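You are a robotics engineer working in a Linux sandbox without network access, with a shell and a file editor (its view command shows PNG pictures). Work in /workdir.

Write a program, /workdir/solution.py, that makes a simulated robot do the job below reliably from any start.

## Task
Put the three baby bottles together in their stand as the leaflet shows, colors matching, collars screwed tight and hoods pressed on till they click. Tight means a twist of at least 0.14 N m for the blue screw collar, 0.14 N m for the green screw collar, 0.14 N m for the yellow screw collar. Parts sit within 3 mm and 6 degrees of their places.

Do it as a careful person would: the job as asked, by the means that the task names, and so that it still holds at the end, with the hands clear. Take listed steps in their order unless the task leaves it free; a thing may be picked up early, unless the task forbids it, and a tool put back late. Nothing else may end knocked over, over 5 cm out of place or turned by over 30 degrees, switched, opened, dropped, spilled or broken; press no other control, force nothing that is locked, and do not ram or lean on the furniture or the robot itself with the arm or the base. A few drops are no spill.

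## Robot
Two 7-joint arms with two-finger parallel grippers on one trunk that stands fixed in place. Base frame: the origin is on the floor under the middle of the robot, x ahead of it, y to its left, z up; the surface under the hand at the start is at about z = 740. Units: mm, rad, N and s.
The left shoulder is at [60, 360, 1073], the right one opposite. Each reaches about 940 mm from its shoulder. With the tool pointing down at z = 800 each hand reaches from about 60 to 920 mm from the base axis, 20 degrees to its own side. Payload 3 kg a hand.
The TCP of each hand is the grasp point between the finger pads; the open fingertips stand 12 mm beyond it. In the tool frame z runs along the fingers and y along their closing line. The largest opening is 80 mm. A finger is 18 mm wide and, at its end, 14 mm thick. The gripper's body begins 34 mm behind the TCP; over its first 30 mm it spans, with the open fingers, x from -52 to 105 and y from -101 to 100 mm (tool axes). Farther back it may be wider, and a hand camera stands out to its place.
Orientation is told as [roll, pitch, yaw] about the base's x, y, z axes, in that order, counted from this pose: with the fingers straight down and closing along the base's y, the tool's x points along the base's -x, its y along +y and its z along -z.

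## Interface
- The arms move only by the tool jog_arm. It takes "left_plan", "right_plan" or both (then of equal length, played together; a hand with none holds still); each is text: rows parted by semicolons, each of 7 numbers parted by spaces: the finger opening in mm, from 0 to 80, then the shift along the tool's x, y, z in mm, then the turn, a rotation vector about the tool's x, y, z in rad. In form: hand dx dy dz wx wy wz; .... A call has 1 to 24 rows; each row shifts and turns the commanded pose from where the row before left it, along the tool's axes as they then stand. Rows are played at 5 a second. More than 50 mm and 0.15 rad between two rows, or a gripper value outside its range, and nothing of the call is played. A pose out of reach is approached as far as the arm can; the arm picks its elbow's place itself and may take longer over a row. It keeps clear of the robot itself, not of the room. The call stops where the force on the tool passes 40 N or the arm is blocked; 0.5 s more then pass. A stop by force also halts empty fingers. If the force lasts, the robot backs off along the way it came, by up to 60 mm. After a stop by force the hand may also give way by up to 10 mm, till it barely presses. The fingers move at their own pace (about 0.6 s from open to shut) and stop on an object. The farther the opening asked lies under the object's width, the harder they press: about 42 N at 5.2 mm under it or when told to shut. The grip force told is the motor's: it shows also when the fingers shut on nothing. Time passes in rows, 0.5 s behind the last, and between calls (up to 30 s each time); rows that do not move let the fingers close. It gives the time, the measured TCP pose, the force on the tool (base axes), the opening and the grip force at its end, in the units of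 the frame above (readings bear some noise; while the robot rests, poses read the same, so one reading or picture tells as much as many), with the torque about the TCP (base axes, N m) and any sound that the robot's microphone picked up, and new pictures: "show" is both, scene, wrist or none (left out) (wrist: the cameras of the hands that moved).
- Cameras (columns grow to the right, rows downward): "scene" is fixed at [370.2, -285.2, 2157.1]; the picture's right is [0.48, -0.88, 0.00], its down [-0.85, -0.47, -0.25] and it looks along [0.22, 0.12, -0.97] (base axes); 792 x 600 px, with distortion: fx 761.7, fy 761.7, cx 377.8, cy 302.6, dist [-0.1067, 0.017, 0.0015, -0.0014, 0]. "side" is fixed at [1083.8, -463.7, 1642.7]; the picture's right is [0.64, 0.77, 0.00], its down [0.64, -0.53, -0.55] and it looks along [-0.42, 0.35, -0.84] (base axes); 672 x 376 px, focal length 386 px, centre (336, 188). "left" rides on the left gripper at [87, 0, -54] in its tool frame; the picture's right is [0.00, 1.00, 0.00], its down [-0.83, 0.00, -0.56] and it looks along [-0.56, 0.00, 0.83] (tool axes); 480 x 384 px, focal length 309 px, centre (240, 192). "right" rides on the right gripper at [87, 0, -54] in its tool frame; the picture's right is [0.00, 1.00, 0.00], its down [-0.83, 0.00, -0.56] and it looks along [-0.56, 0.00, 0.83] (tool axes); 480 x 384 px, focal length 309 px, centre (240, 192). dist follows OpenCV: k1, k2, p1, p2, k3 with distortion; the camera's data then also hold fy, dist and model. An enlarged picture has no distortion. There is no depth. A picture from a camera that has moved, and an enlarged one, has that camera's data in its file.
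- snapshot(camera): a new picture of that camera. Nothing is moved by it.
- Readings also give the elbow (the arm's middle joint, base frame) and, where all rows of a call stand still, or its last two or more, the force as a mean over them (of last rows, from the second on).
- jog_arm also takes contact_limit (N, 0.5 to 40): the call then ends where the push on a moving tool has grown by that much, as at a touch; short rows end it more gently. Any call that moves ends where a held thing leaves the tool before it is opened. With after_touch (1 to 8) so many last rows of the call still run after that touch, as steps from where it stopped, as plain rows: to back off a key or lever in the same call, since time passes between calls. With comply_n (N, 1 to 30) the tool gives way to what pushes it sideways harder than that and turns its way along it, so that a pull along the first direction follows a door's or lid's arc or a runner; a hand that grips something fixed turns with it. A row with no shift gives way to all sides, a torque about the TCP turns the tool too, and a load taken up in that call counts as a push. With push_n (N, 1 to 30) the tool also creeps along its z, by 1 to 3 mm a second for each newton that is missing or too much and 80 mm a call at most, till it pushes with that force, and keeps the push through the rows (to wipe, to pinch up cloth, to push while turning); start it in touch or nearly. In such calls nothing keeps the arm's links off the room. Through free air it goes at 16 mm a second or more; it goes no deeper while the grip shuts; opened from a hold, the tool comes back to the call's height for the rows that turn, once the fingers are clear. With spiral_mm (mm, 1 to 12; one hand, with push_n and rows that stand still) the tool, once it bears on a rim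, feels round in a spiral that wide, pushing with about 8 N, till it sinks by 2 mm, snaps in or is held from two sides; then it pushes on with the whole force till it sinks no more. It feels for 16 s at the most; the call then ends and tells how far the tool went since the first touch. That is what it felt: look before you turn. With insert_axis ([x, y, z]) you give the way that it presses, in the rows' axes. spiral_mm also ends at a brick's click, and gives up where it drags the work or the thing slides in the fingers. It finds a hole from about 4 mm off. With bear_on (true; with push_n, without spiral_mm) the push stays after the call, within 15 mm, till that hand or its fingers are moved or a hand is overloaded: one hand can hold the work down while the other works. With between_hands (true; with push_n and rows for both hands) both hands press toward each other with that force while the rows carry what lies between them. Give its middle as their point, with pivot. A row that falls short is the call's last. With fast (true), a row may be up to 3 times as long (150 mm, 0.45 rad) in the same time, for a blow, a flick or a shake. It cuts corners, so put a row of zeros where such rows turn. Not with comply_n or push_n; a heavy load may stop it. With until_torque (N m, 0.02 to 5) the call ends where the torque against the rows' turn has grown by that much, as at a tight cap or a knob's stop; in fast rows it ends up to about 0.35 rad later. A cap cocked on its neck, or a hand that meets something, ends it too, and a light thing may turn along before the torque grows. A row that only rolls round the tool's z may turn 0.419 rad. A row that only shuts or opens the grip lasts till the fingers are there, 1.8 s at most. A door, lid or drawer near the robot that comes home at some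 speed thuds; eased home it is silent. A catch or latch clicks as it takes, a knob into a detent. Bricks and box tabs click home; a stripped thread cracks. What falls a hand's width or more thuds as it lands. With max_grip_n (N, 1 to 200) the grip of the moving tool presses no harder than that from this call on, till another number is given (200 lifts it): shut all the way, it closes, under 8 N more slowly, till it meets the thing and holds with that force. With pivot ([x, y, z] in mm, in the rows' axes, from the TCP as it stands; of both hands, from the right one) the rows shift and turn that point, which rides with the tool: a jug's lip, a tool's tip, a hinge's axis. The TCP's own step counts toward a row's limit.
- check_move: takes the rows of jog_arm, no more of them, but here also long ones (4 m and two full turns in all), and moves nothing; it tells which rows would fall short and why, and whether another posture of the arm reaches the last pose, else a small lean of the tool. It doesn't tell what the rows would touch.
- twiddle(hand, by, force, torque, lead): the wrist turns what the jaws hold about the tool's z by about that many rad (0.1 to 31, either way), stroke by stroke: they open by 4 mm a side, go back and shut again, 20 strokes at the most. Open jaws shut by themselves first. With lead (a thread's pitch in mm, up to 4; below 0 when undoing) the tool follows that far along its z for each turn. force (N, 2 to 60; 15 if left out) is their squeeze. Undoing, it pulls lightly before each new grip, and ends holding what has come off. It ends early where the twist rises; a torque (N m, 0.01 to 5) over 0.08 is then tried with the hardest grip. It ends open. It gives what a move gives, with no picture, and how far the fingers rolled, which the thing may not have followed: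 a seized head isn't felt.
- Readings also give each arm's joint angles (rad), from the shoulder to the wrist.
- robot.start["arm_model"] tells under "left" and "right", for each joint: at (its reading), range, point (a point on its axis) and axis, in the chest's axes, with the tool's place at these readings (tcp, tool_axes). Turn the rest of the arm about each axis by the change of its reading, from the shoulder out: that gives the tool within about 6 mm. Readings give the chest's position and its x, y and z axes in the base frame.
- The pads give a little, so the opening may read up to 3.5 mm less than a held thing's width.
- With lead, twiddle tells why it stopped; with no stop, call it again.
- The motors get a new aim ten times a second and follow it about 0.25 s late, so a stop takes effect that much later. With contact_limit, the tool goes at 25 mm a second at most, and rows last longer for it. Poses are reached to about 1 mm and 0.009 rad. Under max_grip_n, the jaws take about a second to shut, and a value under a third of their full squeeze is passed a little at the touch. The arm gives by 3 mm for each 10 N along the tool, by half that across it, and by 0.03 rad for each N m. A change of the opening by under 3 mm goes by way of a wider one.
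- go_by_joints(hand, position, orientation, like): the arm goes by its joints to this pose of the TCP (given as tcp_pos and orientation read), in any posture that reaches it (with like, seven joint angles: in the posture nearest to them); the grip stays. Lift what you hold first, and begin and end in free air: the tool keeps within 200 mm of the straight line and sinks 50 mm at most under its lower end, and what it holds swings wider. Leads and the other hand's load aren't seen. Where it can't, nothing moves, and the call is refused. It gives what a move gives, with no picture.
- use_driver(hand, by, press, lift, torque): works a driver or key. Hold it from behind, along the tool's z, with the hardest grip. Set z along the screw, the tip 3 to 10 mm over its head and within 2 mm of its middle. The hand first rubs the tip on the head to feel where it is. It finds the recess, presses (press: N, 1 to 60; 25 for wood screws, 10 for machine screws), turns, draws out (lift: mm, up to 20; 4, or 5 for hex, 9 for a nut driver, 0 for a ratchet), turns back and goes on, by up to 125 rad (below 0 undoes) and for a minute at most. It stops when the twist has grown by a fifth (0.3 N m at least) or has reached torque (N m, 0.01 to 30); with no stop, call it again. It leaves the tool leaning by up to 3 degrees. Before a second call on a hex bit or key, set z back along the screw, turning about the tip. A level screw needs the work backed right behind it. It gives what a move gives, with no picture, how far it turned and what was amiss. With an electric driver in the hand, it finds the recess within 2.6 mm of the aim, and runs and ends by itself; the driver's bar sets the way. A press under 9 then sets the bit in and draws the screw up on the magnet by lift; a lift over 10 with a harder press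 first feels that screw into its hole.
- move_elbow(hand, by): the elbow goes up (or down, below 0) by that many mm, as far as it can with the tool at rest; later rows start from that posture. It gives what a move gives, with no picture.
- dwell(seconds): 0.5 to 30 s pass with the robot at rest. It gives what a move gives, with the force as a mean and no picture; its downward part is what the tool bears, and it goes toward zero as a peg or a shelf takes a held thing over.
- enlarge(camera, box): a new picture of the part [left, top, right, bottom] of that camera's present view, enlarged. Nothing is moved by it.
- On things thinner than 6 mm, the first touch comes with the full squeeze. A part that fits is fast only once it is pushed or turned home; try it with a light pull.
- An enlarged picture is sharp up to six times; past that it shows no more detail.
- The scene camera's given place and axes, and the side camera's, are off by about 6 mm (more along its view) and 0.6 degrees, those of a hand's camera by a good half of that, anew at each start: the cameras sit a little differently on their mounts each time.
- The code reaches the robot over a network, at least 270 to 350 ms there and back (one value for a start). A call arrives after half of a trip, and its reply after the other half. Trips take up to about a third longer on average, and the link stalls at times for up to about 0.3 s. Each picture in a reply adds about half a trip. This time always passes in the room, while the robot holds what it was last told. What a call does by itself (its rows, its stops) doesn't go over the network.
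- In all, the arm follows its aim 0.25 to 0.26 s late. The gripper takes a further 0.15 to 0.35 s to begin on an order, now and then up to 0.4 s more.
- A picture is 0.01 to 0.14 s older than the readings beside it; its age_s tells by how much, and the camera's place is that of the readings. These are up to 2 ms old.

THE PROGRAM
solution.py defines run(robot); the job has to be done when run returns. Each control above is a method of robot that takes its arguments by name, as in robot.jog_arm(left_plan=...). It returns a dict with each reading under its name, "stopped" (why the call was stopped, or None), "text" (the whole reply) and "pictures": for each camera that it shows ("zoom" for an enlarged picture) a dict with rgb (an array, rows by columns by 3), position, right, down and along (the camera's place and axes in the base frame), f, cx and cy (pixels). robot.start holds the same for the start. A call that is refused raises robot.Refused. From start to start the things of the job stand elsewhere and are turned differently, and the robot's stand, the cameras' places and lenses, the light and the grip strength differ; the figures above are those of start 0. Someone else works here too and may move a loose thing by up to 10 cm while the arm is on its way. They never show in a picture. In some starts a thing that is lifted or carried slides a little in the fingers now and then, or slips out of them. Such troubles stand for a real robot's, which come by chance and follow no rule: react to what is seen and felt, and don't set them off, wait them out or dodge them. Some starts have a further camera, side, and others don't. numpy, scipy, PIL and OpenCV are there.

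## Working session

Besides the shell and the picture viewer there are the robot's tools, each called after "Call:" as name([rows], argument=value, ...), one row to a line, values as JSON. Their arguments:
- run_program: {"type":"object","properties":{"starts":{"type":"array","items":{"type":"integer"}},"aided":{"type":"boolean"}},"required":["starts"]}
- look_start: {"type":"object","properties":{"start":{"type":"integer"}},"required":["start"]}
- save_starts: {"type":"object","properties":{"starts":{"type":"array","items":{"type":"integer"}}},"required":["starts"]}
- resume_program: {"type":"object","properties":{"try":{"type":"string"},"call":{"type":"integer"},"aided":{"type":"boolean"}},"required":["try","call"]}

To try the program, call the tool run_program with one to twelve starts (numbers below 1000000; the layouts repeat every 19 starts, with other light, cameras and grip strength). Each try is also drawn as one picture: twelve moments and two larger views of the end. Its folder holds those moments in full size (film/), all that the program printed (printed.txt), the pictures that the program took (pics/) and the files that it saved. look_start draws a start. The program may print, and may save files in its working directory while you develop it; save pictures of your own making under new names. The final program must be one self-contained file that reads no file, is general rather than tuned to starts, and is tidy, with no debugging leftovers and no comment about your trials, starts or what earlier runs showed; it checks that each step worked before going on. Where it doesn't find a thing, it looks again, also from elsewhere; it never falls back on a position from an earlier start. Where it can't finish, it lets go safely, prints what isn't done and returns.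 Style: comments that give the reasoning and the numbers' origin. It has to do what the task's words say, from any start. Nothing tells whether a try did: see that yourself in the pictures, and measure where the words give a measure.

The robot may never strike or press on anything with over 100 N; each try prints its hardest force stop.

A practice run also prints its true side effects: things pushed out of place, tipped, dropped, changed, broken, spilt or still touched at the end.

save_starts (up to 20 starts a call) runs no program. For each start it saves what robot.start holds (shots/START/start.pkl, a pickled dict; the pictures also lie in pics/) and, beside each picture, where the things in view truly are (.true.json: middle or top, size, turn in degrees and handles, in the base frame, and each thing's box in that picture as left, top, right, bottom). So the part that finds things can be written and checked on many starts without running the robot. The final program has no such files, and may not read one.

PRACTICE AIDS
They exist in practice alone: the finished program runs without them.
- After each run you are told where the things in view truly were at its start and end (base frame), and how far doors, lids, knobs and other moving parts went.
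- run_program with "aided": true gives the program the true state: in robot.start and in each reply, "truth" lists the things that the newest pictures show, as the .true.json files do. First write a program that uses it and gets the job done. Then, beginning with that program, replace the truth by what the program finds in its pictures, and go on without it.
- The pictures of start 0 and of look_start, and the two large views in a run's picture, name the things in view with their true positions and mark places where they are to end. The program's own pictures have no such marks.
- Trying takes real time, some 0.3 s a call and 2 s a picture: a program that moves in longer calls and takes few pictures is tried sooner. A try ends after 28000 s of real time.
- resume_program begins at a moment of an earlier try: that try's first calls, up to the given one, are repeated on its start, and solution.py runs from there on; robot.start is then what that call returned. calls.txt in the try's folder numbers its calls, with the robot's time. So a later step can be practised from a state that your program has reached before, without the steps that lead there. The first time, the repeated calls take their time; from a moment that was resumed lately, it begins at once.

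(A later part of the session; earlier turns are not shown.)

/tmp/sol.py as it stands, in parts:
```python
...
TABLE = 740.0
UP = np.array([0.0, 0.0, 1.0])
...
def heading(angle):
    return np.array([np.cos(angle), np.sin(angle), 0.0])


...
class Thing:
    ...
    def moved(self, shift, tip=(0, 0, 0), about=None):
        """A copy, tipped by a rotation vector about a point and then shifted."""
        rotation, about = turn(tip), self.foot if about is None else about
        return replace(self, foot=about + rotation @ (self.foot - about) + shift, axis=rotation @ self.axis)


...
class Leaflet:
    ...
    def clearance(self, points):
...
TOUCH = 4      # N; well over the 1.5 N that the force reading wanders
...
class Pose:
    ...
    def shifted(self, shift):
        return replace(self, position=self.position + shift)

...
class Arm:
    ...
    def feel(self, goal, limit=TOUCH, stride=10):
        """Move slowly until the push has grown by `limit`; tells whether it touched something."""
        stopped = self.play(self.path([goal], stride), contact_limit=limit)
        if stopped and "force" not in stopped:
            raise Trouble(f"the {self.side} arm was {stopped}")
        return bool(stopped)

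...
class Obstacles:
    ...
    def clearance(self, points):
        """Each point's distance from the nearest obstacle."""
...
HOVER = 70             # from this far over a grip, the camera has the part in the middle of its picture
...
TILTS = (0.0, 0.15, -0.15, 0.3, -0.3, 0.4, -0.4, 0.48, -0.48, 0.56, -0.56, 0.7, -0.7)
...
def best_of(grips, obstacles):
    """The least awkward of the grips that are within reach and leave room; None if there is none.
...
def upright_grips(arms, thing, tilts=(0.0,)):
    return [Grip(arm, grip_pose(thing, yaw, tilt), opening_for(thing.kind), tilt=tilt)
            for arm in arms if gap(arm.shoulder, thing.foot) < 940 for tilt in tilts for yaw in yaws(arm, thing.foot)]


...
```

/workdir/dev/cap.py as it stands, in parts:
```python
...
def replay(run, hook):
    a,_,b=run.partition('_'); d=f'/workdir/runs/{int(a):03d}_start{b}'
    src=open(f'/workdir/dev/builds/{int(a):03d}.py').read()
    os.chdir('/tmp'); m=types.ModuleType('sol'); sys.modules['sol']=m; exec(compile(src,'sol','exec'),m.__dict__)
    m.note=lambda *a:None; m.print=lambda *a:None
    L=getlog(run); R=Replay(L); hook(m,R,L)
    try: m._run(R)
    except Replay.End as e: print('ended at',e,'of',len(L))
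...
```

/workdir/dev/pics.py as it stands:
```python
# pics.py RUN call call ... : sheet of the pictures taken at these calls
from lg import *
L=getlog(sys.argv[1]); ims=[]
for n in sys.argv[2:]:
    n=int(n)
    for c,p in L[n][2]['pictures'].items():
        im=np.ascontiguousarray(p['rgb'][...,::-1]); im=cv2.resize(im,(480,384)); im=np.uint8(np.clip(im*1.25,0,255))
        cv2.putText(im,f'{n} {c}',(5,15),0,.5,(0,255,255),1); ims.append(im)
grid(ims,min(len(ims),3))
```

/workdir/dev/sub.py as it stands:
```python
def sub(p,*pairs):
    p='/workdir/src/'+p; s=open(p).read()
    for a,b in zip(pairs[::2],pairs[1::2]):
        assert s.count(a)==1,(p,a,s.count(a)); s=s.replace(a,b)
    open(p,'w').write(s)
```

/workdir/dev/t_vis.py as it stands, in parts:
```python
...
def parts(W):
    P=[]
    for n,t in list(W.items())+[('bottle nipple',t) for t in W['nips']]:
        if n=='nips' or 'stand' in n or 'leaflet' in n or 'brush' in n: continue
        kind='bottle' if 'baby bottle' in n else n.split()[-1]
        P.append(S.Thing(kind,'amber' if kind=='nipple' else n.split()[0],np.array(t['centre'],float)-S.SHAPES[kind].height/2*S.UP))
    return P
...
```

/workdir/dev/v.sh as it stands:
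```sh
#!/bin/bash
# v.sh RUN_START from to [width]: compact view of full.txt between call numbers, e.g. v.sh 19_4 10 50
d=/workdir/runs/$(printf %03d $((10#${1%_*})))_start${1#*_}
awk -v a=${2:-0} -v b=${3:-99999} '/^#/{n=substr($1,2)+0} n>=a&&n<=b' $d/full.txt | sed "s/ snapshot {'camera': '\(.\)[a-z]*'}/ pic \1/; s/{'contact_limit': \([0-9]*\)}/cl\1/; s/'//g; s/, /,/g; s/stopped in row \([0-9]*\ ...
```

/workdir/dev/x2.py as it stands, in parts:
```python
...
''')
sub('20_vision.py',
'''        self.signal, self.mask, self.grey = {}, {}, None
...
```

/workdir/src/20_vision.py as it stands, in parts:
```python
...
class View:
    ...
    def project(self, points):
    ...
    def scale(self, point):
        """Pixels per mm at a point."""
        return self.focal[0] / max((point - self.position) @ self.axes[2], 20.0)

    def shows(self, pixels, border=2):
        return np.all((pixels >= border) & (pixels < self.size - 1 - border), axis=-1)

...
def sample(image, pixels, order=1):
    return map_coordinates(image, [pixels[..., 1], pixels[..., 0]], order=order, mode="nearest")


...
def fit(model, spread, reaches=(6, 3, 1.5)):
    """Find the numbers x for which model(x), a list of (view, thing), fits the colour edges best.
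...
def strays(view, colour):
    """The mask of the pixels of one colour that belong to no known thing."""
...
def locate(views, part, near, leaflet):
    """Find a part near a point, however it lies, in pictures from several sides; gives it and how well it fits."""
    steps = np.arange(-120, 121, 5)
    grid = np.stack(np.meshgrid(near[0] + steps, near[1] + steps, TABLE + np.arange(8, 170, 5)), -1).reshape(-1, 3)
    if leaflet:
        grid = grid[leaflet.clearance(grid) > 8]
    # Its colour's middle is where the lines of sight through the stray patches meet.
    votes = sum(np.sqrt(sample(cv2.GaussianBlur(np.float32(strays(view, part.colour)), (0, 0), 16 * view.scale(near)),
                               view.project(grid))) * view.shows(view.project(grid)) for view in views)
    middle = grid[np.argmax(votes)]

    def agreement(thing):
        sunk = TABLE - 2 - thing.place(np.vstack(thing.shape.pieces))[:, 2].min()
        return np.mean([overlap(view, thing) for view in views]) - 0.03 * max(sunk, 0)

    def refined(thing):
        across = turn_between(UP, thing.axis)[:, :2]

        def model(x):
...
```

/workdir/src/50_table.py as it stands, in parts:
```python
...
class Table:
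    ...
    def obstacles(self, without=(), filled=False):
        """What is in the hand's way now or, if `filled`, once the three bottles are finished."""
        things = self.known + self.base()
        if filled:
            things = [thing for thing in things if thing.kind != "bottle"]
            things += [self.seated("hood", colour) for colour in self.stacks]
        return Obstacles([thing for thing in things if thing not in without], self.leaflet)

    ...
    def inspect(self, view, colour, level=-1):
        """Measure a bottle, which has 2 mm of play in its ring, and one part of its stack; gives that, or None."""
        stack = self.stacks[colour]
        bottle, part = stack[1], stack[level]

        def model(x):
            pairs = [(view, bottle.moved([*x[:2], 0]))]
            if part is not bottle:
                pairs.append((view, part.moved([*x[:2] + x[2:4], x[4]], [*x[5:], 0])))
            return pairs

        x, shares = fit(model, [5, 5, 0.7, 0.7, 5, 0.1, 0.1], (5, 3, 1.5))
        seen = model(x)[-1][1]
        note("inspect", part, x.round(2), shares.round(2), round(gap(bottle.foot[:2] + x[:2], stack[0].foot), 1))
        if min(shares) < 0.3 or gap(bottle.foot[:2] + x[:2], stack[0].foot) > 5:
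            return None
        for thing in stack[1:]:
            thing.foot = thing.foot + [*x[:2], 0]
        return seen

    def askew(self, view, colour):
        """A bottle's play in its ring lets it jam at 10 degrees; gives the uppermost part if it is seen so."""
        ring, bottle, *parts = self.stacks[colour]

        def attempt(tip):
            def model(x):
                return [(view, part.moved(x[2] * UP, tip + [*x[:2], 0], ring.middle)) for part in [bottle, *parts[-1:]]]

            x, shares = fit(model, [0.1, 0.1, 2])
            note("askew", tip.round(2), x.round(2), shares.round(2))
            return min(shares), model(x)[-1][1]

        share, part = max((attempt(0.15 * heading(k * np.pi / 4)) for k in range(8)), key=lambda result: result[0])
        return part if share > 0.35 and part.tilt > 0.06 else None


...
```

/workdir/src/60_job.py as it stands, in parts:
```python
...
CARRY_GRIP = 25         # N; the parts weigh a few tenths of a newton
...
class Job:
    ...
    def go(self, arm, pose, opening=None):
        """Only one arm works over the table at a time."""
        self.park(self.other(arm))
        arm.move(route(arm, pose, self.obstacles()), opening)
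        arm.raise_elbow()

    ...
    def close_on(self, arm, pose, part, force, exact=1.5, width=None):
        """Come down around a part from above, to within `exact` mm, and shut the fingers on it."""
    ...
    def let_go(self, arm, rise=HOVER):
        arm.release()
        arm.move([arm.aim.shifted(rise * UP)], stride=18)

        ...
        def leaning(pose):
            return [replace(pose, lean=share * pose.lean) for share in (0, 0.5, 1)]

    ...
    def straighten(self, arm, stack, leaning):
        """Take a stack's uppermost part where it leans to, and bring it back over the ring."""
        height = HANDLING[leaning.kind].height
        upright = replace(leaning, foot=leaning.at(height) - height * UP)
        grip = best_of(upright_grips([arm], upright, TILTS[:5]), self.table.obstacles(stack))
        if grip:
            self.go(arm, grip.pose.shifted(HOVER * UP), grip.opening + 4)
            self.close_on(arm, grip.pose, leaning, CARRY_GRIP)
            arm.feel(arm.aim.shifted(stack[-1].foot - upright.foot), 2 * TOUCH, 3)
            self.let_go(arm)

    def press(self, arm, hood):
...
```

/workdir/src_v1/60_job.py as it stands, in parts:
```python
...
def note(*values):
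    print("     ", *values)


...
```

Call:
run_program(starts=[3,13,15,16], aided=true)

```text
start 3: the program ran to its end; ended at 890 s after 439 calls; force stops 0; side effects: none; picture: runs/023_start3/film.png
truly, at the start (base frame, mm): baby bottle stand middle [707.0, -40.0, 754.0], turned -103.0 degrees; blue baby bottle middle [603.0, 140.0, 794.0], turned -56.0 degrees; bottle nipple middle [606.0, 322.0, 761.0], turned 21.0 degrees; green baby bottle middle [859.0, -379.0, 794.0], turned 58.0 degrees; bottle nipple middle [558.0, -255.0, 761.0], turned 164.0 degrees; yellow baby bottle middle [767.0, -239.0, 794.0], turned 143.0 degrees; bottle nipple middle [571.0, 32.0, 761.0], turned -174.0 degrees; blue screw collar middle [611.0, -490.0, 748.0], turned -70.0 degrees; blue bottle hood middle [718.0, 136.0, 762.0], turned 144.0 degrees; green screw collar middle [857.0, 211.0, 748.0], turned -177.0 degrees; green bottle hood middle [631.0, -349.0, 762.0], turned -10.0 degrees; yellow screw collar middle [587.0, -117.0, 748.0], turned -138.0 degrees; yellow bottle hood middle [745.0, 259.0, 762.0], turned -76.0 degrees; leaflet middle [938.0, -76.0, 873.0], turned -85.0 degrees
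truly, at the end (base frame, mm): baby bottle stand middle [666.0, -6.0, 754.0], turned -102.0 degrees; blue baby bottle middle [603.0, 140.0, 794.0], turned -56.0 degrees; bottle nipple middle [666.0, -7.0, 869.0], turned 3.0 degrees; green baby bottle middle [667.0, -6.0, 800.0], turned 88.0 degrees; bottle nipple middle [558.0, -255.0, 761.0], turned 164.0 degrees; yellow baby bottle middle [767.0, -239.0, 794.0], turned 143.0 degrees; bottle nipple middle [571.0, 32.0, 761.0], turned -174.0 degrees; blue screw collar middle [611.0, -490.0, 748.0], turned -70.0 degrees; blue bottle hood middle [720.0, 150.0, 762.0], turned 141.0 degrees; green screw collar middle [667.0, -6.0, 852.0], turned -137.0 degrees; green bottle hood middle [667.0, -6.0, 877.0], turned 22.0 degrees; yellow screw collar middle [577.0, -128.0, 748.0], turned -143.0 degrees; yellow bottle hood middle [745.0, 259.0, 762.0], turned -76.0 degrees; leaflet middle [938.0, -76.0, 873.0], turned -85.0 degrees
ing to check the green bottle: the nipple was not seen to sit in its place.
#112 EVENT [708, -40, 800, 0] -> green bottle [699, -49, 803] t10
#125 While trying to check the green bottle: the nipple was not seen to sit in its place.
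#171 EVENT [704, -43, 800, 0] -> green bottle [706, -57, 803] t9
#182 EVENT [705, -51, 754, 0] -> bottle stand [702, -40, 754] t0 y-103
#182 EVENT [706, -57, 803, 9] -> green bottle [704, -45, 802] t7
#184 While trying to check the green bottle: the green collar was not seen to sit in its place.
#195 While trying to check the green bottle: the green collar was not seen to sit in its place.
#208 While trying to check the green bottle: the green collar was not seen to sit in its place.
#217 EVENT [693, -25, 800, 0] -> green bottle [701, -29, 803] t10
#217 While trying to knock: the right arm fell short of its goal.
#230 EVENT [694, -26, 754, 0] -> bottle stand [685, -14, 754] t0 y-103
#230 EVENT [700, -31, 803, 10] -> green bottle [688, -19, 803] t8
#232 While trying to check the green bottle: the green collar was not seen to sit in its place.
#243 EVENT [685, -14, 754, 0] -> bottle stand [679, -3, 754] t0 y-103
#243 EVENT [688, -19, 803, 8] -> green bottle [682, -7, 803] t8
#245 While trying to check the green bottle: the green collar was not seen to sit in its place.
#254 EVENT [679, -3, 754, 0] -> bottle stand [671, 7, 754] t0 y-102
#254 EVENT [682, -7, 803, 8] -> green bottle [674, 3, 802] t7
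#257 While trying to check the green bottle: the green collar was not seen to sit in its place.
#335 EVENT [673, 9, 800, 1] -> green bottle [682, 8, 804] t12
#336 EVENT [682, 8, 804, 12] -> green bottle [672, 8, 800] t0
#336 EVENT [693, 9, 855, 12] -> green collar [672, 8, 852] t0
#336 EVENT [696, 10, 872, 12] -> nipple [672, 9, 869] t0
#346 EVENT [672, 8, 800, 0] -> green bottle [680, 18, 803] t10
#356 EVENT [681, 20, 803, 10] -> green bottle [672, 6, 803] t9
#358 While trying to check the green bottle: the green collar was not seen to sit in its place.
#367 EVENT [672, 6, 803, 9] -> green bottle [665, -4, 803] t6
#369 While trying to check the green bottle: the green collar was not seen to sit in its place.
#400 EVENT [663, -9, 800, 0] -> green bottle [662, 4, 803] t9
#413 While trying to check the green bottle: the green hood was not seen to sit in its place.
#422 EVENT [663, -3, 800, 1] -> green bottle [656, 2, 804] t11
#435 While trying to check the green bottle: the green hood was not seen to sit in its place.
#439 cpu 62 wall 1261

start 13: the program ran to its end; ended at 624 s after 311 calls; force stops 0; side effects: none; picture: runs/023_start13/film.png
truly, at the start (base frame, mm): baby bottle stand middle [703.0, 18.0, 754.0], turned -90.0 degrees; blue baby bottle middle [597.0, 264.0, 794.0], turned -10.0 degrees; bottle nipple middle [699.0, 262.0, 761.0], turned -39.0 degrees; green baby bottle middle [763.0, -196.0, 794.0], turned 87.0 degrees; bottle nipple middle [647.0, -240.0, 761.0], turned -83.0 degrees; yellow baby bottle middle [785.0, -303.0, 794.0], turned 6.0 degrees; bottle nipple middle [788.0, 83.0, 761.0], turned -93.0 degrees; blue screw collar middle [633.0, -162.0, 748.0], turned 129.0 degrees; blue bottle hood middle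 [579.0, 376.0, 762.0], turned 118.0 degrees; green screw collar middle [576.0, 55.0, 748.0], turned 15.0 degrees; green bottle hood middle [683.0, -342.0, 762.0], turned -9.0 degrees; yellow screw collar middle [569.0, -288.0, 748.0], turned 99.0 degrees; yellow bottle hood middle [779.0, 226.0, 762.0], turned -123.0 degrees
truly, at the end (base frame, mm): baby bottle stand middle [713.0, 34.0, 754.0], turned -91.0 degrees; blue baby bottle middle [597.0, 264.0, 794.0], turned -10.0 degrees; bottle nipple middle [699.0, 262.0, 761.0], turned -39.0 degrees; green baby bottle middle [713.0, 33.0, 800.0], turned 67.0 degrees; bottle nipple middle [647.0, -240.0, 761.0], turned -83.0 degrees; yellow baby bottle middle [785.0, -303.0, 794.0], turned 6.0 degrees; bottle nipple middle [713.0, 34.0, 869.0], turned -113.0 degrees; blue screw collar middle [633.0, -162.0, 748.0], turned 129.0 degrees; blue bottle hood middle [579.0, 376.0, 762.0], turned 118.0 degrees; green screw collar middle [713.0, 33.0, 852.0], turned 12.0 degrees; green bottle hood middle [713.0, 33.0, 877.0], turned 19.0 degrees; yellow screw collar middle [569.0, -288.0, 748.0], turned 99.0 degrees; yellow bottle hood middle [779.0, 226.0, 762.0], turned -123.0 degrees; leaflet middle [980.0, 45.0, 873.0], turned -105.0 degrees
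#70 EVENT [704, 18, 800, 0] -> green bottle [703, 27, 803] t10
#71 EVENT [703, 27, 803, 10] -> green bottle [703, 20, 800] t0
#71 EVENT [703, 41, 871, 12] -> nipple [703, 21, 869] t0
#80 EVENT [703, 20, 800, 0] -> green bottle [695, 27, 804] t12
#94 While trying to check the green bottle: the nipple was not seen to sit in its place.
#120 EVENT [703, 23, 800, 0] -> green bottle [692, 24, 805] t12
#121 EVENT [677, 24, 872, 12] -> nipple [687, 24, 871] t8
#121 EVENT [680, 24, 862, 12] -> green collar [690, 24, 860] t8
#133 While trying to check the green bottle: the green collar was not seen to sit in its place.
#142 While trying to knock: the left arm fell short of its goal.
#153 EVENT [705, 25, 754, 0] -> bottle stand [713, 35, 754] t0 y-91
#153 EVENT [700, 20, 803, 10] -> green bottle [710, 31, 803] t7
#155 While trying to check the green bottle: the green collar was not seen to sit in its place.
#230 EVENT [714, 27, 803, 10] -> green bottle [714, 35, 800] t0
#230 EVENT [715, 19, 854, 10] -> green collar [714, 35, 852] t0
#230 EVENT [715, 15, 871, 10] -> nipple [714, 35, 869] t0
#239 EVENT [714, 35, 800, 0] -> green bottle [720, 29, 803] t12
#240 EVENT [720, 29, 803, 12] -> green bottle [713, 35, 800] t0
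#240 EVENT [729, 23, 854, 11] -> green collar [713, 35, 852] t0
#240 EVENT [731, 21, 871, 12] -> nipple [713, 35, 869] t0
#270 EVENT [713, 35, 800, 0] -> green bottle [722, 36, 804] t10
#285 While trying to check the green bottle: the green hood was not seen to sit in its place.
#294 EVENT [714, 34, 800, 0] -> green bottle [719, 41, 804] t11
#307 While trying to check the green bottle: the green hood was not seen to sit in its place.
#311 cpu 44 wall 852

start 15: the program ran to its end; ended at 3442 s after 1394 calls; force stops 0; side effects: none; picture: runs/023_start15/film.png
truly, at the start (base frame, mm): baby bottle stand middle [756.0, -77.0, 754.0], turned -96.0 degrees; blue baby bottle middle [553.0, 61.0, 794.0], turned -10.0 degrees; bottle nipple middle [640.0, 13.0, 761.0], turned 135.0 degrees; green baby bottle middle [644.0, -386.0, 794.0], turned -53.0 degrees; bottle nipple middle [551.0, -424.0, 761.0], turned 67.0 degrees; yellow baby bottle middle [604.0, -498.0, 794.0], turned -9.0 degrees; bottle nipple middle [796.0, -265.0, 761.0], turned -98.0 degrees; blue screw collar middle [742.0, -409.0, 748.0], turned 105.0 degrees; blue bottle hood middle [602.0, 300.0, 762.0], turned -77.0 degrees; green screw collar middle [559.0, -51.0, 748.0], turned -26.0 degrees; green bottle hood middle [729.0, -280.0, 762.0], turned 80.0 degrees; yellow screw collar middle [677.0, 153.0, 748.0], turned 85.0 degrees; yellow bottle hood middle [756.0, 324.0, 762.0], turned -76.0 degrees
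truly, at the end (base frame, mm): baby bottle stand middle [753.0, -80.0, 754.0], turned -96.0 degrees; blue baby bottle middle [553.0, 61.0, 794.0], turned -10.0 degrees; bottle nipple middle [640.0, 13.0, 761.0], turned 135.0 degrees; green baby bottle middle [749.0, -84.0, 803.0], turned -43.0 degrees; bottle nipple middle [551.0, -424.0, 761.0], turned 67.0 degrees; yellow baby bottle middle [604.0, -498.0, 794.0], turned -9.0 degrees; bottle nipple middle [621.0, -112.0, 761.0], turned -62.0 degrees; blue screw collar middle [742.0, -409.0, 748.0], turned 105.0 degrees; blue bottle hood middle [602.0, 300.0, 762.0], turned -77.0 degrees; green screw collar middle [559.0, -51.0, 748.0], turned -26.0 degrees; green bottle hood middle [729.0, -280.0, 762.0], turned 80.0 degrees; yellow screw collar middle [677.0, 153.0, 748.0], turned 85.0 degrees; yellow bottle hood middle [756.0, 324.0, 762.0], turned -76.0 degrees; leaflet middle [1009.0, -30.0, 873.0], turned -77.0 degrees
#64 EVENT [756, -77, 800, 0] -> green bottle [746, -77, 805] t12
#69 While trying to check the green bottle: the nipple was not seen to sit in its place.
#103 While trying to check the green bottle: the green bottle was not seen to sit in its place.
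#130 EVENT [756, -77, 800, 0] -> green bottle [747, -84, 804] t10
#135 While trying to check the green bottle: the nipple was not seen to sit in its place.
#170 While trying to put the nipple on the green bottle: the green bottle isn't seen in its ring.
#191 While trying to put the nipple on the green bottle: the green bottle isn't seen in its ring.
#205 While trying to check the green bottle: the green bottle was not seen to sit in its place.
#291 While trying to find the green bottle: the green bottle is nowhere to be seen.
#376 While trying to find the green bottle: the green bottle is nowhere to be seen.
#461 While trying to find the green bottle: the green bottle is nowhere to be seen.
#545 While trying to find the green bottle: the green bottle is nowhere to be seen.
#630 While trying to find the green bottle: the green bottle is nowhere to be seen.
#715 While trying to find the green bottle: the green bottle is nowhere to be seen.
#800 While trying to find the green bottle: the green bottle is nowhere to be seen.
#884 While trying to find the green bottle: the green bottle is nowhere to be seen.
#968 While trying to find the green bottle: the green bottle is nowhere to be seen.
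#1052 While trying to find the green bottle: the green bottle is nowhere to be seen.
#1136 While trying to find the green bottle: the green bottle is nowhere to be seen.
#1222 While trying to find the green bottle: the green bottle is nowhere to be seen.
#1307 While trying to find the green bottle: the green bottle is nowhere to be seen.
#1392 While trying to find the green bottle: the green bottle is nowhere to be seen.
#1394 cpu 561 wall 4531

start 16: the program ran to its end; ended at 637 s after 320 calls; force stops 0; side effects: none; picture: runs/023_start16/film.png
truly, at the start (base frame, mm): baby bottle stand middle [707.0, -30.0, 754.0], turned -95.0 degrees; blue baby bottle middle [742.0, 219.0, 794.0], turned 170.0 degrees; bottle nipple middle [560.0, 88.0, 761.0], turned -93.0 degrees; green baby bottle middle [627.0, -446.0, 794.0], turned 6.0 degrees; bottle nipple middle [691.0, -306.0, 761.0], turned 170.0 degrees; yellow baby bottle middle [796.0, -380.0, 794.0], turned 40.0 degrees; bottle nipple middle [679.0, 311.0, 761.0], turned 78.0 degrees; blue screw collar middle [711.0, -395.0, 748.0], turned -102.0 degrees; blue bottle hood middle [715.0, 474.0, 762.0], turned -72.0 degrees; green screw collar middle [628.0, 230.0, 748.0], turned 91.0 degrees; green bottle hood middle [583.0, -89.0, 762.0], turned 89.0 degrees; yellow screw collar middle [581.0, -9.0, 748.0], turned 64.0 degrees; yellow bottle hood middle [834.0, 273.0, 762.0], turned 172.0 degrees
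truly, at the end (base frame, mm): baby bottle stand middle [701.0, -19.0, 754.0], turned -94.0 degrees; blue baby bottle middle [742.0, 219.0, 794.0], turned 170.0 degrees; bottle nipple middle [702.0, -20.0, 869.0], turned -96.0 degrees; green baby bottle middle [702.0, -20.0, 800.0], turned 37.0 degrees; bottle nipple middle [691.0, -306.0, 761.0], turned 170.0 degrees; yellow baby bottle middle [796.0, -380.0, 794.0], turned 40.0 degrees; bottle nipple middle [679.0, 311.0, 761.0], turned 78.0 degrees; blue screw collar middle [711.0, -395.0, 748.0], turned -102.0 degrees; blue bottle hood middle [715.0, 474.0, 762.0], turned -72.0 degrees; green screw collar middle [702.0, -20.0, 852.0], turned 53.0 degrees; green bottle hood middle [702.0, -20.0, 877.0], turned 83.0 degrees; yellow screw collar middle [581.0, -9.0, 748.0], turned 64.0 degrees; yellow bottle hood middle [834.0, 273.0, 762.0], turned 172.0 degrees; leaflet middle [980.0, -16.0, 873.0], turned -75.0 degrees
#69 EVENT [707, -31, 800, 0] -> green bottle [706, -17, 803] t9
#83 While trying to check the green bottle: the nipple was not seen to sit in its place.
#92 EVENT [706, -21, 800, 0] -> green bottle [699, -15, 804] t11
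#105 While trying to check the green bottle: the nipple was not seen to sit in its place.
#132 EVENT [705, -19, 800, 0] -> green bottle [694, -19, 805] t12
#133 EVENT [679, -19, 872, 12] -> nipple [689, -19, 871] t8
#145 While trying to check the green bottle: the green collar was not seen to sit in its place.
#154 EVENT [705, -20, 800, 0] -> green bottle [696, -28, 803] t10
#166 While trying to check the green bottle: the green collar was not seen to sit in its place.
#244 EVENT [703, -34, 854, 9] -> green collar [702, -20, 852] t0
#244 EVENT [704, -36, 871, 9] -> nipple [702, -19, 869] t0
#253 EVENT [702, -20, 800, 0] -> green bottle [708, -25, 803] t10
#254 EVENT [708, -25, 803, 10] -> green bottle [701, -20, 800] t0
#254 EVENT [716, -30, 854, 10] -> green collar [701, -20, 852] t0
#254 EVENT [719, -31, 871, 10] -> nipple [701, -19, 869] t0
#283 EVENT [702, -21, 800, 0] -> green bottle [710, -20, 804] t10
#295 While trying to check the green bottle: the green hood was not seen to sit in its place.
#304 EVENT [700, -20, 801, 1] -> green bottle [706, -13, 803] t11
#316 While trying to check the green bottle: the green hood was not seen to sit in its place.
#320 cpu 42 wall 884
```

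```bash
cd /workdir; dev/v.sh 23_15 62 70 200; dev/v.sh 23_15 100 104 200; dev/v.sh 23_15 134 135 200; dev/v.sh 23_15 204 206 200; grep -n "locate" runs/023_start15/full.txt | head -12 | cut -c1-200; cd dev; python3 pics.py 23_15 69 103 135 205
```

```text
#62 move/knock r n=5 p=[783.5,-74.8,940.0] o=[-0.002,-0.002,0.061] F=[0.6,-0.4,-0.4] Tz=-0.01 w=0.0
#63 move/knock r n=7 p=[783.6,-75.3,866.5] o=[-0.001,-0.004,0.063] F=[0.4,-0.2,0.6] Tz=0.0 w=0.0
#64 move/knock r n=4 p=[760.8,-76.2,866.9] o=[-0.002,-0.004,0.061] F=[0.9,-1.2,0.3] Tz=0.01 w=0.0
EVENT [756,-77,800,0] -> green bottle [746,-77,805] t12 | bottle stand [755,-77,757] t4 y-96 | green bottle [746,-77,805] t12 | nipple [731,-76,872] t12
#65 move/knock r n=8 p=[773.5,-77.0,940.0] o=[-0.002,-0.004,0.063] F=[-0.3,0.1,0.2] Tz=0.03 w=0.0 | bottle stand [756,-77,754] t0 y-96 | green bottle [750,-78,803] t8 | nipple [740,-77,871] t8
#66 grip/knock r n=1 {g: 200} p=[773.5,-77.0,939.9] o=[-0.002,-0.002,0.063] F=[0.2,-0.6,0.2] Tz=0.02 w=60.0
 KNOCKED green nipple 3.2
#67 pic r
 CHORE check the green bottle
#68 move/go r n=7 p=[756.9,-77.3,940.9] o=[0.004,0.0,0.423] F=[-0.5,0.3,-0.5] Tz=-0.01 w=40.6
#69 pic r
 stand {blue: np.float64(0.67),green: np.float64(0.51),yellow: np.float64(0.53)} [-0.4 0.1] 0.001
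 inspect nipple [-5.62 -0.28 0.01 0.01 0.09 0. 0. ] [0.53 0.15] 5.4
 askew [0.15 0. 0. ] [-0.15 -0.14 -0.39] [0.2 0.79]
 askew [0.11 0.11 0. ] [-0.05 -0.08 -0.09] [0.12 0.03]
 askew [0. 0.15 0. ] [ 0.04 -0.12 -0.23] [0.07 0.04]
 askew [-0.11 0.11 0. ] [ 0.11 -0.15 -0.05] [0.11 0.1 ]
 askew [-0.15 0. 0. ] [ 0.08 -0.12 -0.56] [0.13 0.13]
 askew [-0.11 -0.11 0. ] [ 0.11 -0.03 -0.22] [0.23 1. ]
 askew [-0. -0.15 0. ] [-0. 0.01 -0.13] [0.23 1. ]
 askew [ 0.11 -0.11 0. ] [-0.11 -0.03 -0.12] [0.23 1. ]
While trying to check the green bottle: the nipple was not seen to sit in its place.

#70 move/recover l n=2 p=[420.0,519.4,1029.5] o=[0.0,0.0,0.0] F=[-0.3,0.9,0.1] Tz=-0.03 w=80.0
#100 grip/close_on r n=1 {g: 25} p=[747.9,-75.0,831.0] o=[0.0,0.007,0.426] F=[0.5,-0.5,0.7] Tz=-0.02 w=48.7
#101 feel/straighten r n=5 cl8 p=[755.7,-75.0,831.0] o=[0.005,0.007,0.427] F=[-1.1,2.9,0.1] Tz=0.0 w=48.1 | green bottle [755,-76,802] t2
#102 grip/release r n=1 {g: 200} p=[756.3,-76.3,830.8] o=[0.005,0.007,0.427] F=[0.2,0.2,-1.2] Tz=0.0 w=62.6 | green bottle [756,-77,800] t0
#103 move/let_go r n=6 p=[756.4,-76.2,901.6] o=[0.005,0.007,0.427] F=[1.3,0.0,0.2] Tz=0.06 w=62.6
While trying to check the green bottle: the green bottle was not seen to sit in its place.

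#104 move/recover l n=2 p=[419.9,519.5,1029.5] o=[0.0,0.0,0.002] F=[-0.8,0.1,-0.5] Tz=-0.03 w=80.0
#134 move/go r n=8 p=[757.7,-76.9,941.3] o=[0.005,0.001,0.417] F=[0.6,0.7,-0.3] Tz=0.0 w=40.5
#135 pic r
 stand {blue: np.float64(0.76),green: np.float64(0.5),yellow: np.float64(0.49)} [-2.7 -2.1] -0.003
 inspect nipple [-4.42 -4.17 -0.05 0.01 -0.93 -0. -0.01] [0.63 0.12] 5.1
 askew [0.15 0. 0. ] [-0.04 -0.1 -0.13] [0.24 1. ]
 askew [0.11 0.11 0. ] [ 0.02 -0.17 -0.93] [0.14 0.14]
 askew [0. 0.15 0. ] [-0.04 -0.12 -0.3 ] [0.03 0.03]
 askew [-0.11 0.11 0. ] [ 0.07 -0.11 -0.29] [0.04 0.04]
 askew [-0.15 0. 0. ] [ 0.01 -0.05 -0.05] [0.05 0. ]
 askew [-0.11 -0.11 0. ] [0.14 0. 0.06] [0.16 0.06]
 askew [-0. -0.15 0. ] [ 0.11 0.05 -0.03] [0.26 1. ]
 askew [ 0.11 -0.11 0. ] [-0. 0. -0.03] [0.22 1. ]
While trying to check the green bottle: the nipple was not seen to sit in its place.

#204 move/go r n=8 p=[750.5,-83.5,902.0] o=[0.0,-0.004,0.416] F=[-0.2,0.5,-0.4] Tz=0.02 w=62.7
#205 pic r
 stand {blue: np.float64(0.55),green: np.float64(1.02),yellow: np.float64(0.49)} [-0.2 0.1] 0.0
 inspect green bottle [-0.02 -0.02 0. 0. 0. 0. 0. ] [0.54] 5.0
 askew [0.15 0. 0. ] [-0.15 -0. 0.19] [0.53]
 askew [0.11 0.11 0. ] [-0.1 -0.1 -0.11] [0.54]
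 askew [0. 0.15 0. ] [ 0.01 -0.04 -0.23] [0.32]
 askew [-0.11 0.11 0. ] [-0. 0.01 0.07] [0.24]
 askew [-0.15 0. 0. ] [ 0.14 -0. -0.2 ] [0.57]
 askew [-0.11 -0.11 0. ] [0.1 0.1 0.09] [0.58]
 askew [-0. -0.15 0. ] [ 0.02 -0.02 -0.08] [0.43]
 askew [ 0.11 -0.11 0. ] [0.05 0.03 0.16] [0.1]
While trying to check the green bottle: the green bottle was not seen to sit in its place.

#206 move/recover l n=2 p=[419.9,519.5,1029.5] o=[0.0,0.0,0.0] F=[-0.8,0.4,0.0] Tz=0.01 w=80.0
137:      locate nipple [825. -39. 760.] [740.  -77.3 870. ] [-0.16 -0.02  0.99] 0.67
271:      locate nipple [829. -59. 760.] [742.3 -91.2 869.7] [-0.12 -0.11  0.99] 0.56
437:      locate green bottle [ 740. 1022.  760.] [ 753.3 1089.5  778.6] [-0.05  0.34  0.94] 0.12
444:      locate green bottle [ 779. 1047.  760.] [ 751.  1093.5  776.7] [0.26 0.15 0.95] 0.13
468:      locate green bottle [ 761. -143.  760.] [898.  -46.7 820.4] [ 0.65 -0.64 -0.41] 0.02
490:      locate green bottle [ 807. -108.  760.] [931.8 -11.3 781.7] [0.96 0.03 0.27] 0.07
507:      locate green bottle [ 749. -938.  760.] [ 697.3 -970.9  770.3] [ 0.22 -0.01  0.98] 0.01
514:      locate green bottle [ 693. -937.  760.] [ 689.2 -965.2  760.1] [ 0.45 -0.22  0.87] -0.0
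521:      locate green bottle [ 644. -936.  760.] [ 682.3 -967.5  760.1] [ 0.25 -0.43  0.87] -0.0
584:      locate green bottle [ 741. 1024.  760.] [ 755.2 1091.7  776.2] [-0.02 -0.07  1.  ] 0.1
591:      locate green bottle [ 777. 1049.  760.] [ 750.6 1093.4  776.1] [-0.33  0.25  0.91] 0.12
617:      locate green bottle [ 761. -143.  760.] [884.1 -39.5 802.3] [ 0.55 -0.51 -0.66] 0.01
```

View /workdir/dev/sheet.png

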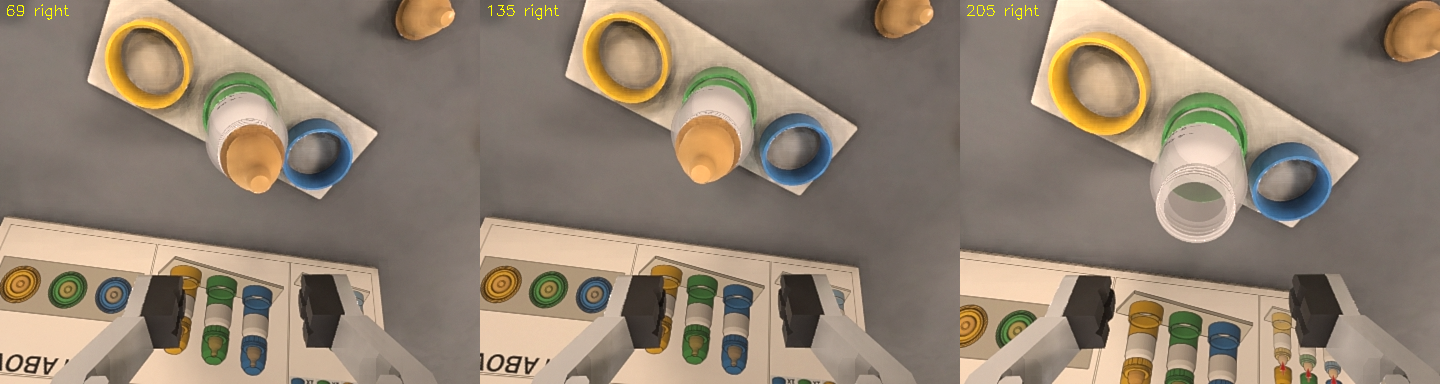

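```bash
cd /workdir/dev; cat t_loc.py; python3 - <<'EOF'
from sub import sub
sub('50_table.py',
'''        ring, bottle, *parts = self.stacks[colour]

        def attempt(tip):
            def model(x):
                return [(view, part.moved(x[2] * UP, tip + [*x[:2], 0], ring.middle)) for part in [bottle, *parts[-1:]]]

            x, shares = fit(model, [0.1, 0.1, 2])
            note("askew", tip.round(2), x.round(2), shares.round(2))
            return min(shares), model(x)[-1][1]

        share, part = max((attempt(0.15 * heading(k * np.pi / 4)) for k in range(8)), key=lambda result: result[0])
        return part if share > 0.35 and part.tilt > 0.06 else None
''','''        ring, *_, top = self.stacks[colour]
        top = replace(top, foot=np.array([*ring.foot[:2], top.foot[2]]))

        def attempt(tip):
            x, shares = fit(lambda x: [(view, top.moved(x[2] * UP, tip + [*x[:2], 0], ring.middle))], [0.1, 0.1, 1])
            return top.moved(x[2] * UP, tip + [*x[:2], 0], ring.middle), shares[0]

        seen, share = max((attempt(0.15 * heading(k * np.pi / 4)) for k in range(8)), key=lambda result: result[1])
        note("askew", seen.axis.round(2), round(share, 2))
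        return seen if share > 0.45 and 0.07 < seen.tilt < 0.28 else None
''',
'stack[0].foot) > 5:','stack[0].foot) > 4:')
sub('60_job.py',
'''        grip = best_of(upright_grips([arm], upright, TILTS[:5]), self.table.obstacles(stack))
        if grip:
            self.go(arm, grip.pose.shifted(HOVER * UP), grip.opening + 4)
            self.close_on(arm, grip.pose, leaning, CARRY_GRIP)
            arm.feel(arm.aim.shifted(stack[-1].foot - upright.foot), 2 * TOUCH, 3)
            self.let_go(arm)
''','''        # The pads can only turn it upright along their closing line, and a slight lift eases the jam.
        grips = [replace(grip, cost=12 * abs(heading(grip.pose.yaw) @ leaning.axis) / leaning.tilt)
                 for grip in upright_grips([arm], upright, TILTS[:5])]
        grip = best_of(grips, self.table.obstacles(stack))
        if grip:
            self.go(arm, grip.pose.shifted(HOVER * UP), grip.opening + 4)
            self.close_on(arm, grip.pose, leaning, CARRY_GRIP)
            way = (stack[0].foot - upright.foot) * [1, 1, 0]
            arm.feel(arm.aim.shifted(way + 3 * UP), 2 * TOUCH, 3)
            arm.feel(arm.aim.shifted(-8 * UP), TOUCH, 2)
            self.let_go(arm)
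''')
sub('20_vision.py',
'''    if leaflet:
        grid = grid[leaflet.clearance(grid) > 8]
    # Its colour's middle is where the lines of sight through the stray patches meet.
    votes = sum(np.sqrt(sample(cv2.GaussianBlur(np.float32(strays(view, part.colour)), (0, 0), 16 * view.scale(near)),
                               view.project(grid))) * view.shows(view.project(grid)) for view in views)
    middle = grid[np.argmax(votes)]
''','''    # Its colour's middle is where the lines of sight through the stray patches meet, but for those that end
    # on the leaflet's pictures.
    votes = np.zeros(len(grid))
    for view in views:
        pixels, rays = view.project(grid), grid - view.position
        patches = cv2.GaussianBlur(np.float32(strays(view, part.colour)), (0, 0), 16 * view.scale(near))
        ends = view.position + rays * (TABLE - view.position[2]) / rays[:, 2:]
        votes += np.sqrt(sample(patches, pixels)) * view.shows(pixels) * (not leaflet or leaflet.clearance(ends) > 0)
    middle = grid[np.argmax(votes)]
''')
EOF
sed -i 's/    L=getlog(run); R=Replay(L); hook(m,R,L)/    L=getlog(run); R=Replay(L,int(os.environ.get("UPTO",1e9))); hook(m,R,L)/' cap.py; UPTO=295 python3 cap.py 23_15
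```

```text
from lg import *
S=load(); S.note=lambda *a:None
def cases(pat='*'):
    for f in sorted(glob.glob(f'/workdir/dev/loc_{pat}.pkl')):
        for c in pickle.load(open(f,'rb')):
            V=[]
            for p in c['views']:
                v=S.View(p); v.sort_colours(p['tcol']); v.known=[S.Thing(*k) for k in p['known']]; V.append(v)
            yield c,V
def draw(v,seen,size=240):
    c=v.project(seen.middle); r=70*v.scale(seen.middle)*(1.1 if seen.kind=='bottle' else .55); k=size/2/r; lo=c-r
    im=cv2.warpAffine(np.uint8(np.clip(v.rgb[...,::-1]*1.2,0,255)),np.array([[k,0,-k*lo[0]],[0,k,-k*lo[1]]]),(size,size),flags=cv2.INTER_CUBIC)
    for piece in seen.shape.clear+seen.shape.pieces:
        cv2.polylines(im,[np.int32((S.Outline(piece,v.project(seen.place(piece))).pixels-lo)*k)],True,(0,0,255),1)
    return im
if __name__=='__main__':
    ims=[]
    for c,V in cases(*sys.argv[1:2]):
        t0=time.time(); seen,score=S.locate(V,S.Thing(c['kind'],c['colour'],c['near']),c['near'],c['leaflet'] and S.Leaflet(*c['leaflet']))
        e=seen.middle-c['truth']['centre']; dt=np.degrees(seen.tilt)-c['truth']['tilt']
        print(c['run'],c['n'],seen,'err',e.round(1),'tilt',c['truth']['tilt'],f'{dt:+.0f} score {score:.2f} {time.time()-t0:.1f}s')
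        if abs(dt)>4 or np.linalg.norm(e)>4 or score<.6: ims+=[draw(v,seen) for v in V]
    if ims: grid(ims,6 if len(ims)>3 else 3)
ended at 296 of 1395
23_15 9
```

```bash
cd /workdir/dev; python3 t_loc.py 2>&1 | tail -50
```

```text
20_13 46 nipple err [-0.8  0.9  0.4] tilt 109 -0 score 0.90 4.2s
20_13 82 nipple err [-0.7  0.4  0.5] tilt 0 +1 score 0.95 4.1s
20_13 105 yellow hood err [-0.3  1.1 -0.1] tilt 180 -1 score 0.78 4.3s
20_13 160 blue collar err [0.  1.4 0.4] tilt 180 -2 score 0.82 5.3s
20_13 213 blue bottle err [0.1 0.7 2.1] tilt 0 +1 score 0.89 4.9s
20_3 51 blue bottle err [-1.2  2.3 -0.3] tilt 90 -2 score 0.86 3.5s
20_3 108 yellow hood err [ 0.8  0.4 -0. ] tilt 123 -0 score 0.90 3.2s
20_3 160 blue collar err [0.4 0.8 0.2] tilt 180 -0 score 0.86 4.7s
20_3 214 nipple err [-0.4  0.3  0.1] tilt 109 -1 score 0.89 3.7s
20_3 247 nipple err [0.3 0.2 1. ] tilt 0 +0 score 0.94 4.1s
20_4 47 green collar err [-0.4  0.7 -0.1] tilt 180 -0 score 0.88 5.0s
20_4 98 blue bottle err [-0.9  0.1  1.9] tilt 0 +0 score 0.91 4.1s
20_4 120 nipple err [ 0.3  0.2 -1.3] tilt 0 +0 score 0.96 3.9s
20_4 143 yellow hood err [-0.7  0.2 -0.2] tilt 105 -0 score 0.94 3.4s
20_7 63 green collar err [ 0.  -0.   0.4] tilt 180 -1 score 0.82 4.5s
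20_7 115 yellow bottle err [-0.8  2.7  0.2] tilt 90 -3 score 0.77 4.0s
20_7 140 yellow bottle err [0.1 0.6 1.9] tilt 0 +1 score 0.84 4.0s
20_7 162 blue hood err [ 1.  -0.7 -1. ] tilt 180 -5 score 0.83 2.9s
20_7 214 nipple err [-0.5 -0.2  0.1] tilt 109 -3 score 0.86 4.3s
23_15 80 nipple err [ 0.  -0.3 -1. ] tilt 8 +2 score 0.67 5.7s
23_15 145 nipple err [ 0.3  0.8 -1.3] tilt 9 +0 score 0.56 4.6s
23_15 230 green bottle err [   4.3 1173.5  -24.4] tilt 8 +12 score 0.12 4.1s
23_15 236 green bottle err [   2.  1177.5  -26.3] tilt 8 +10 score 0.13 3.4s
23_15 246 green bottle err [118.8  44.7  32.6] tilt 8 +165 score 0.00 2.6s
23_15 259 green bottle err [173.1  67.9  44.6] tilt 8 +157 score 0.00 3.0s
23_15 271 green bottle err [ -51.7 -886.9  -32.7] tilt 8 +5 score 0.01 3.6s
23_15 277 green bottle err [ -59.8 -881.2  -42.9] tilt 8 +22 score -0.00 4.0s
23_15 283 green bottle err [ -66.7 -883.5  -42.9] tilt 8 +22 score -0.00 4.0s
```

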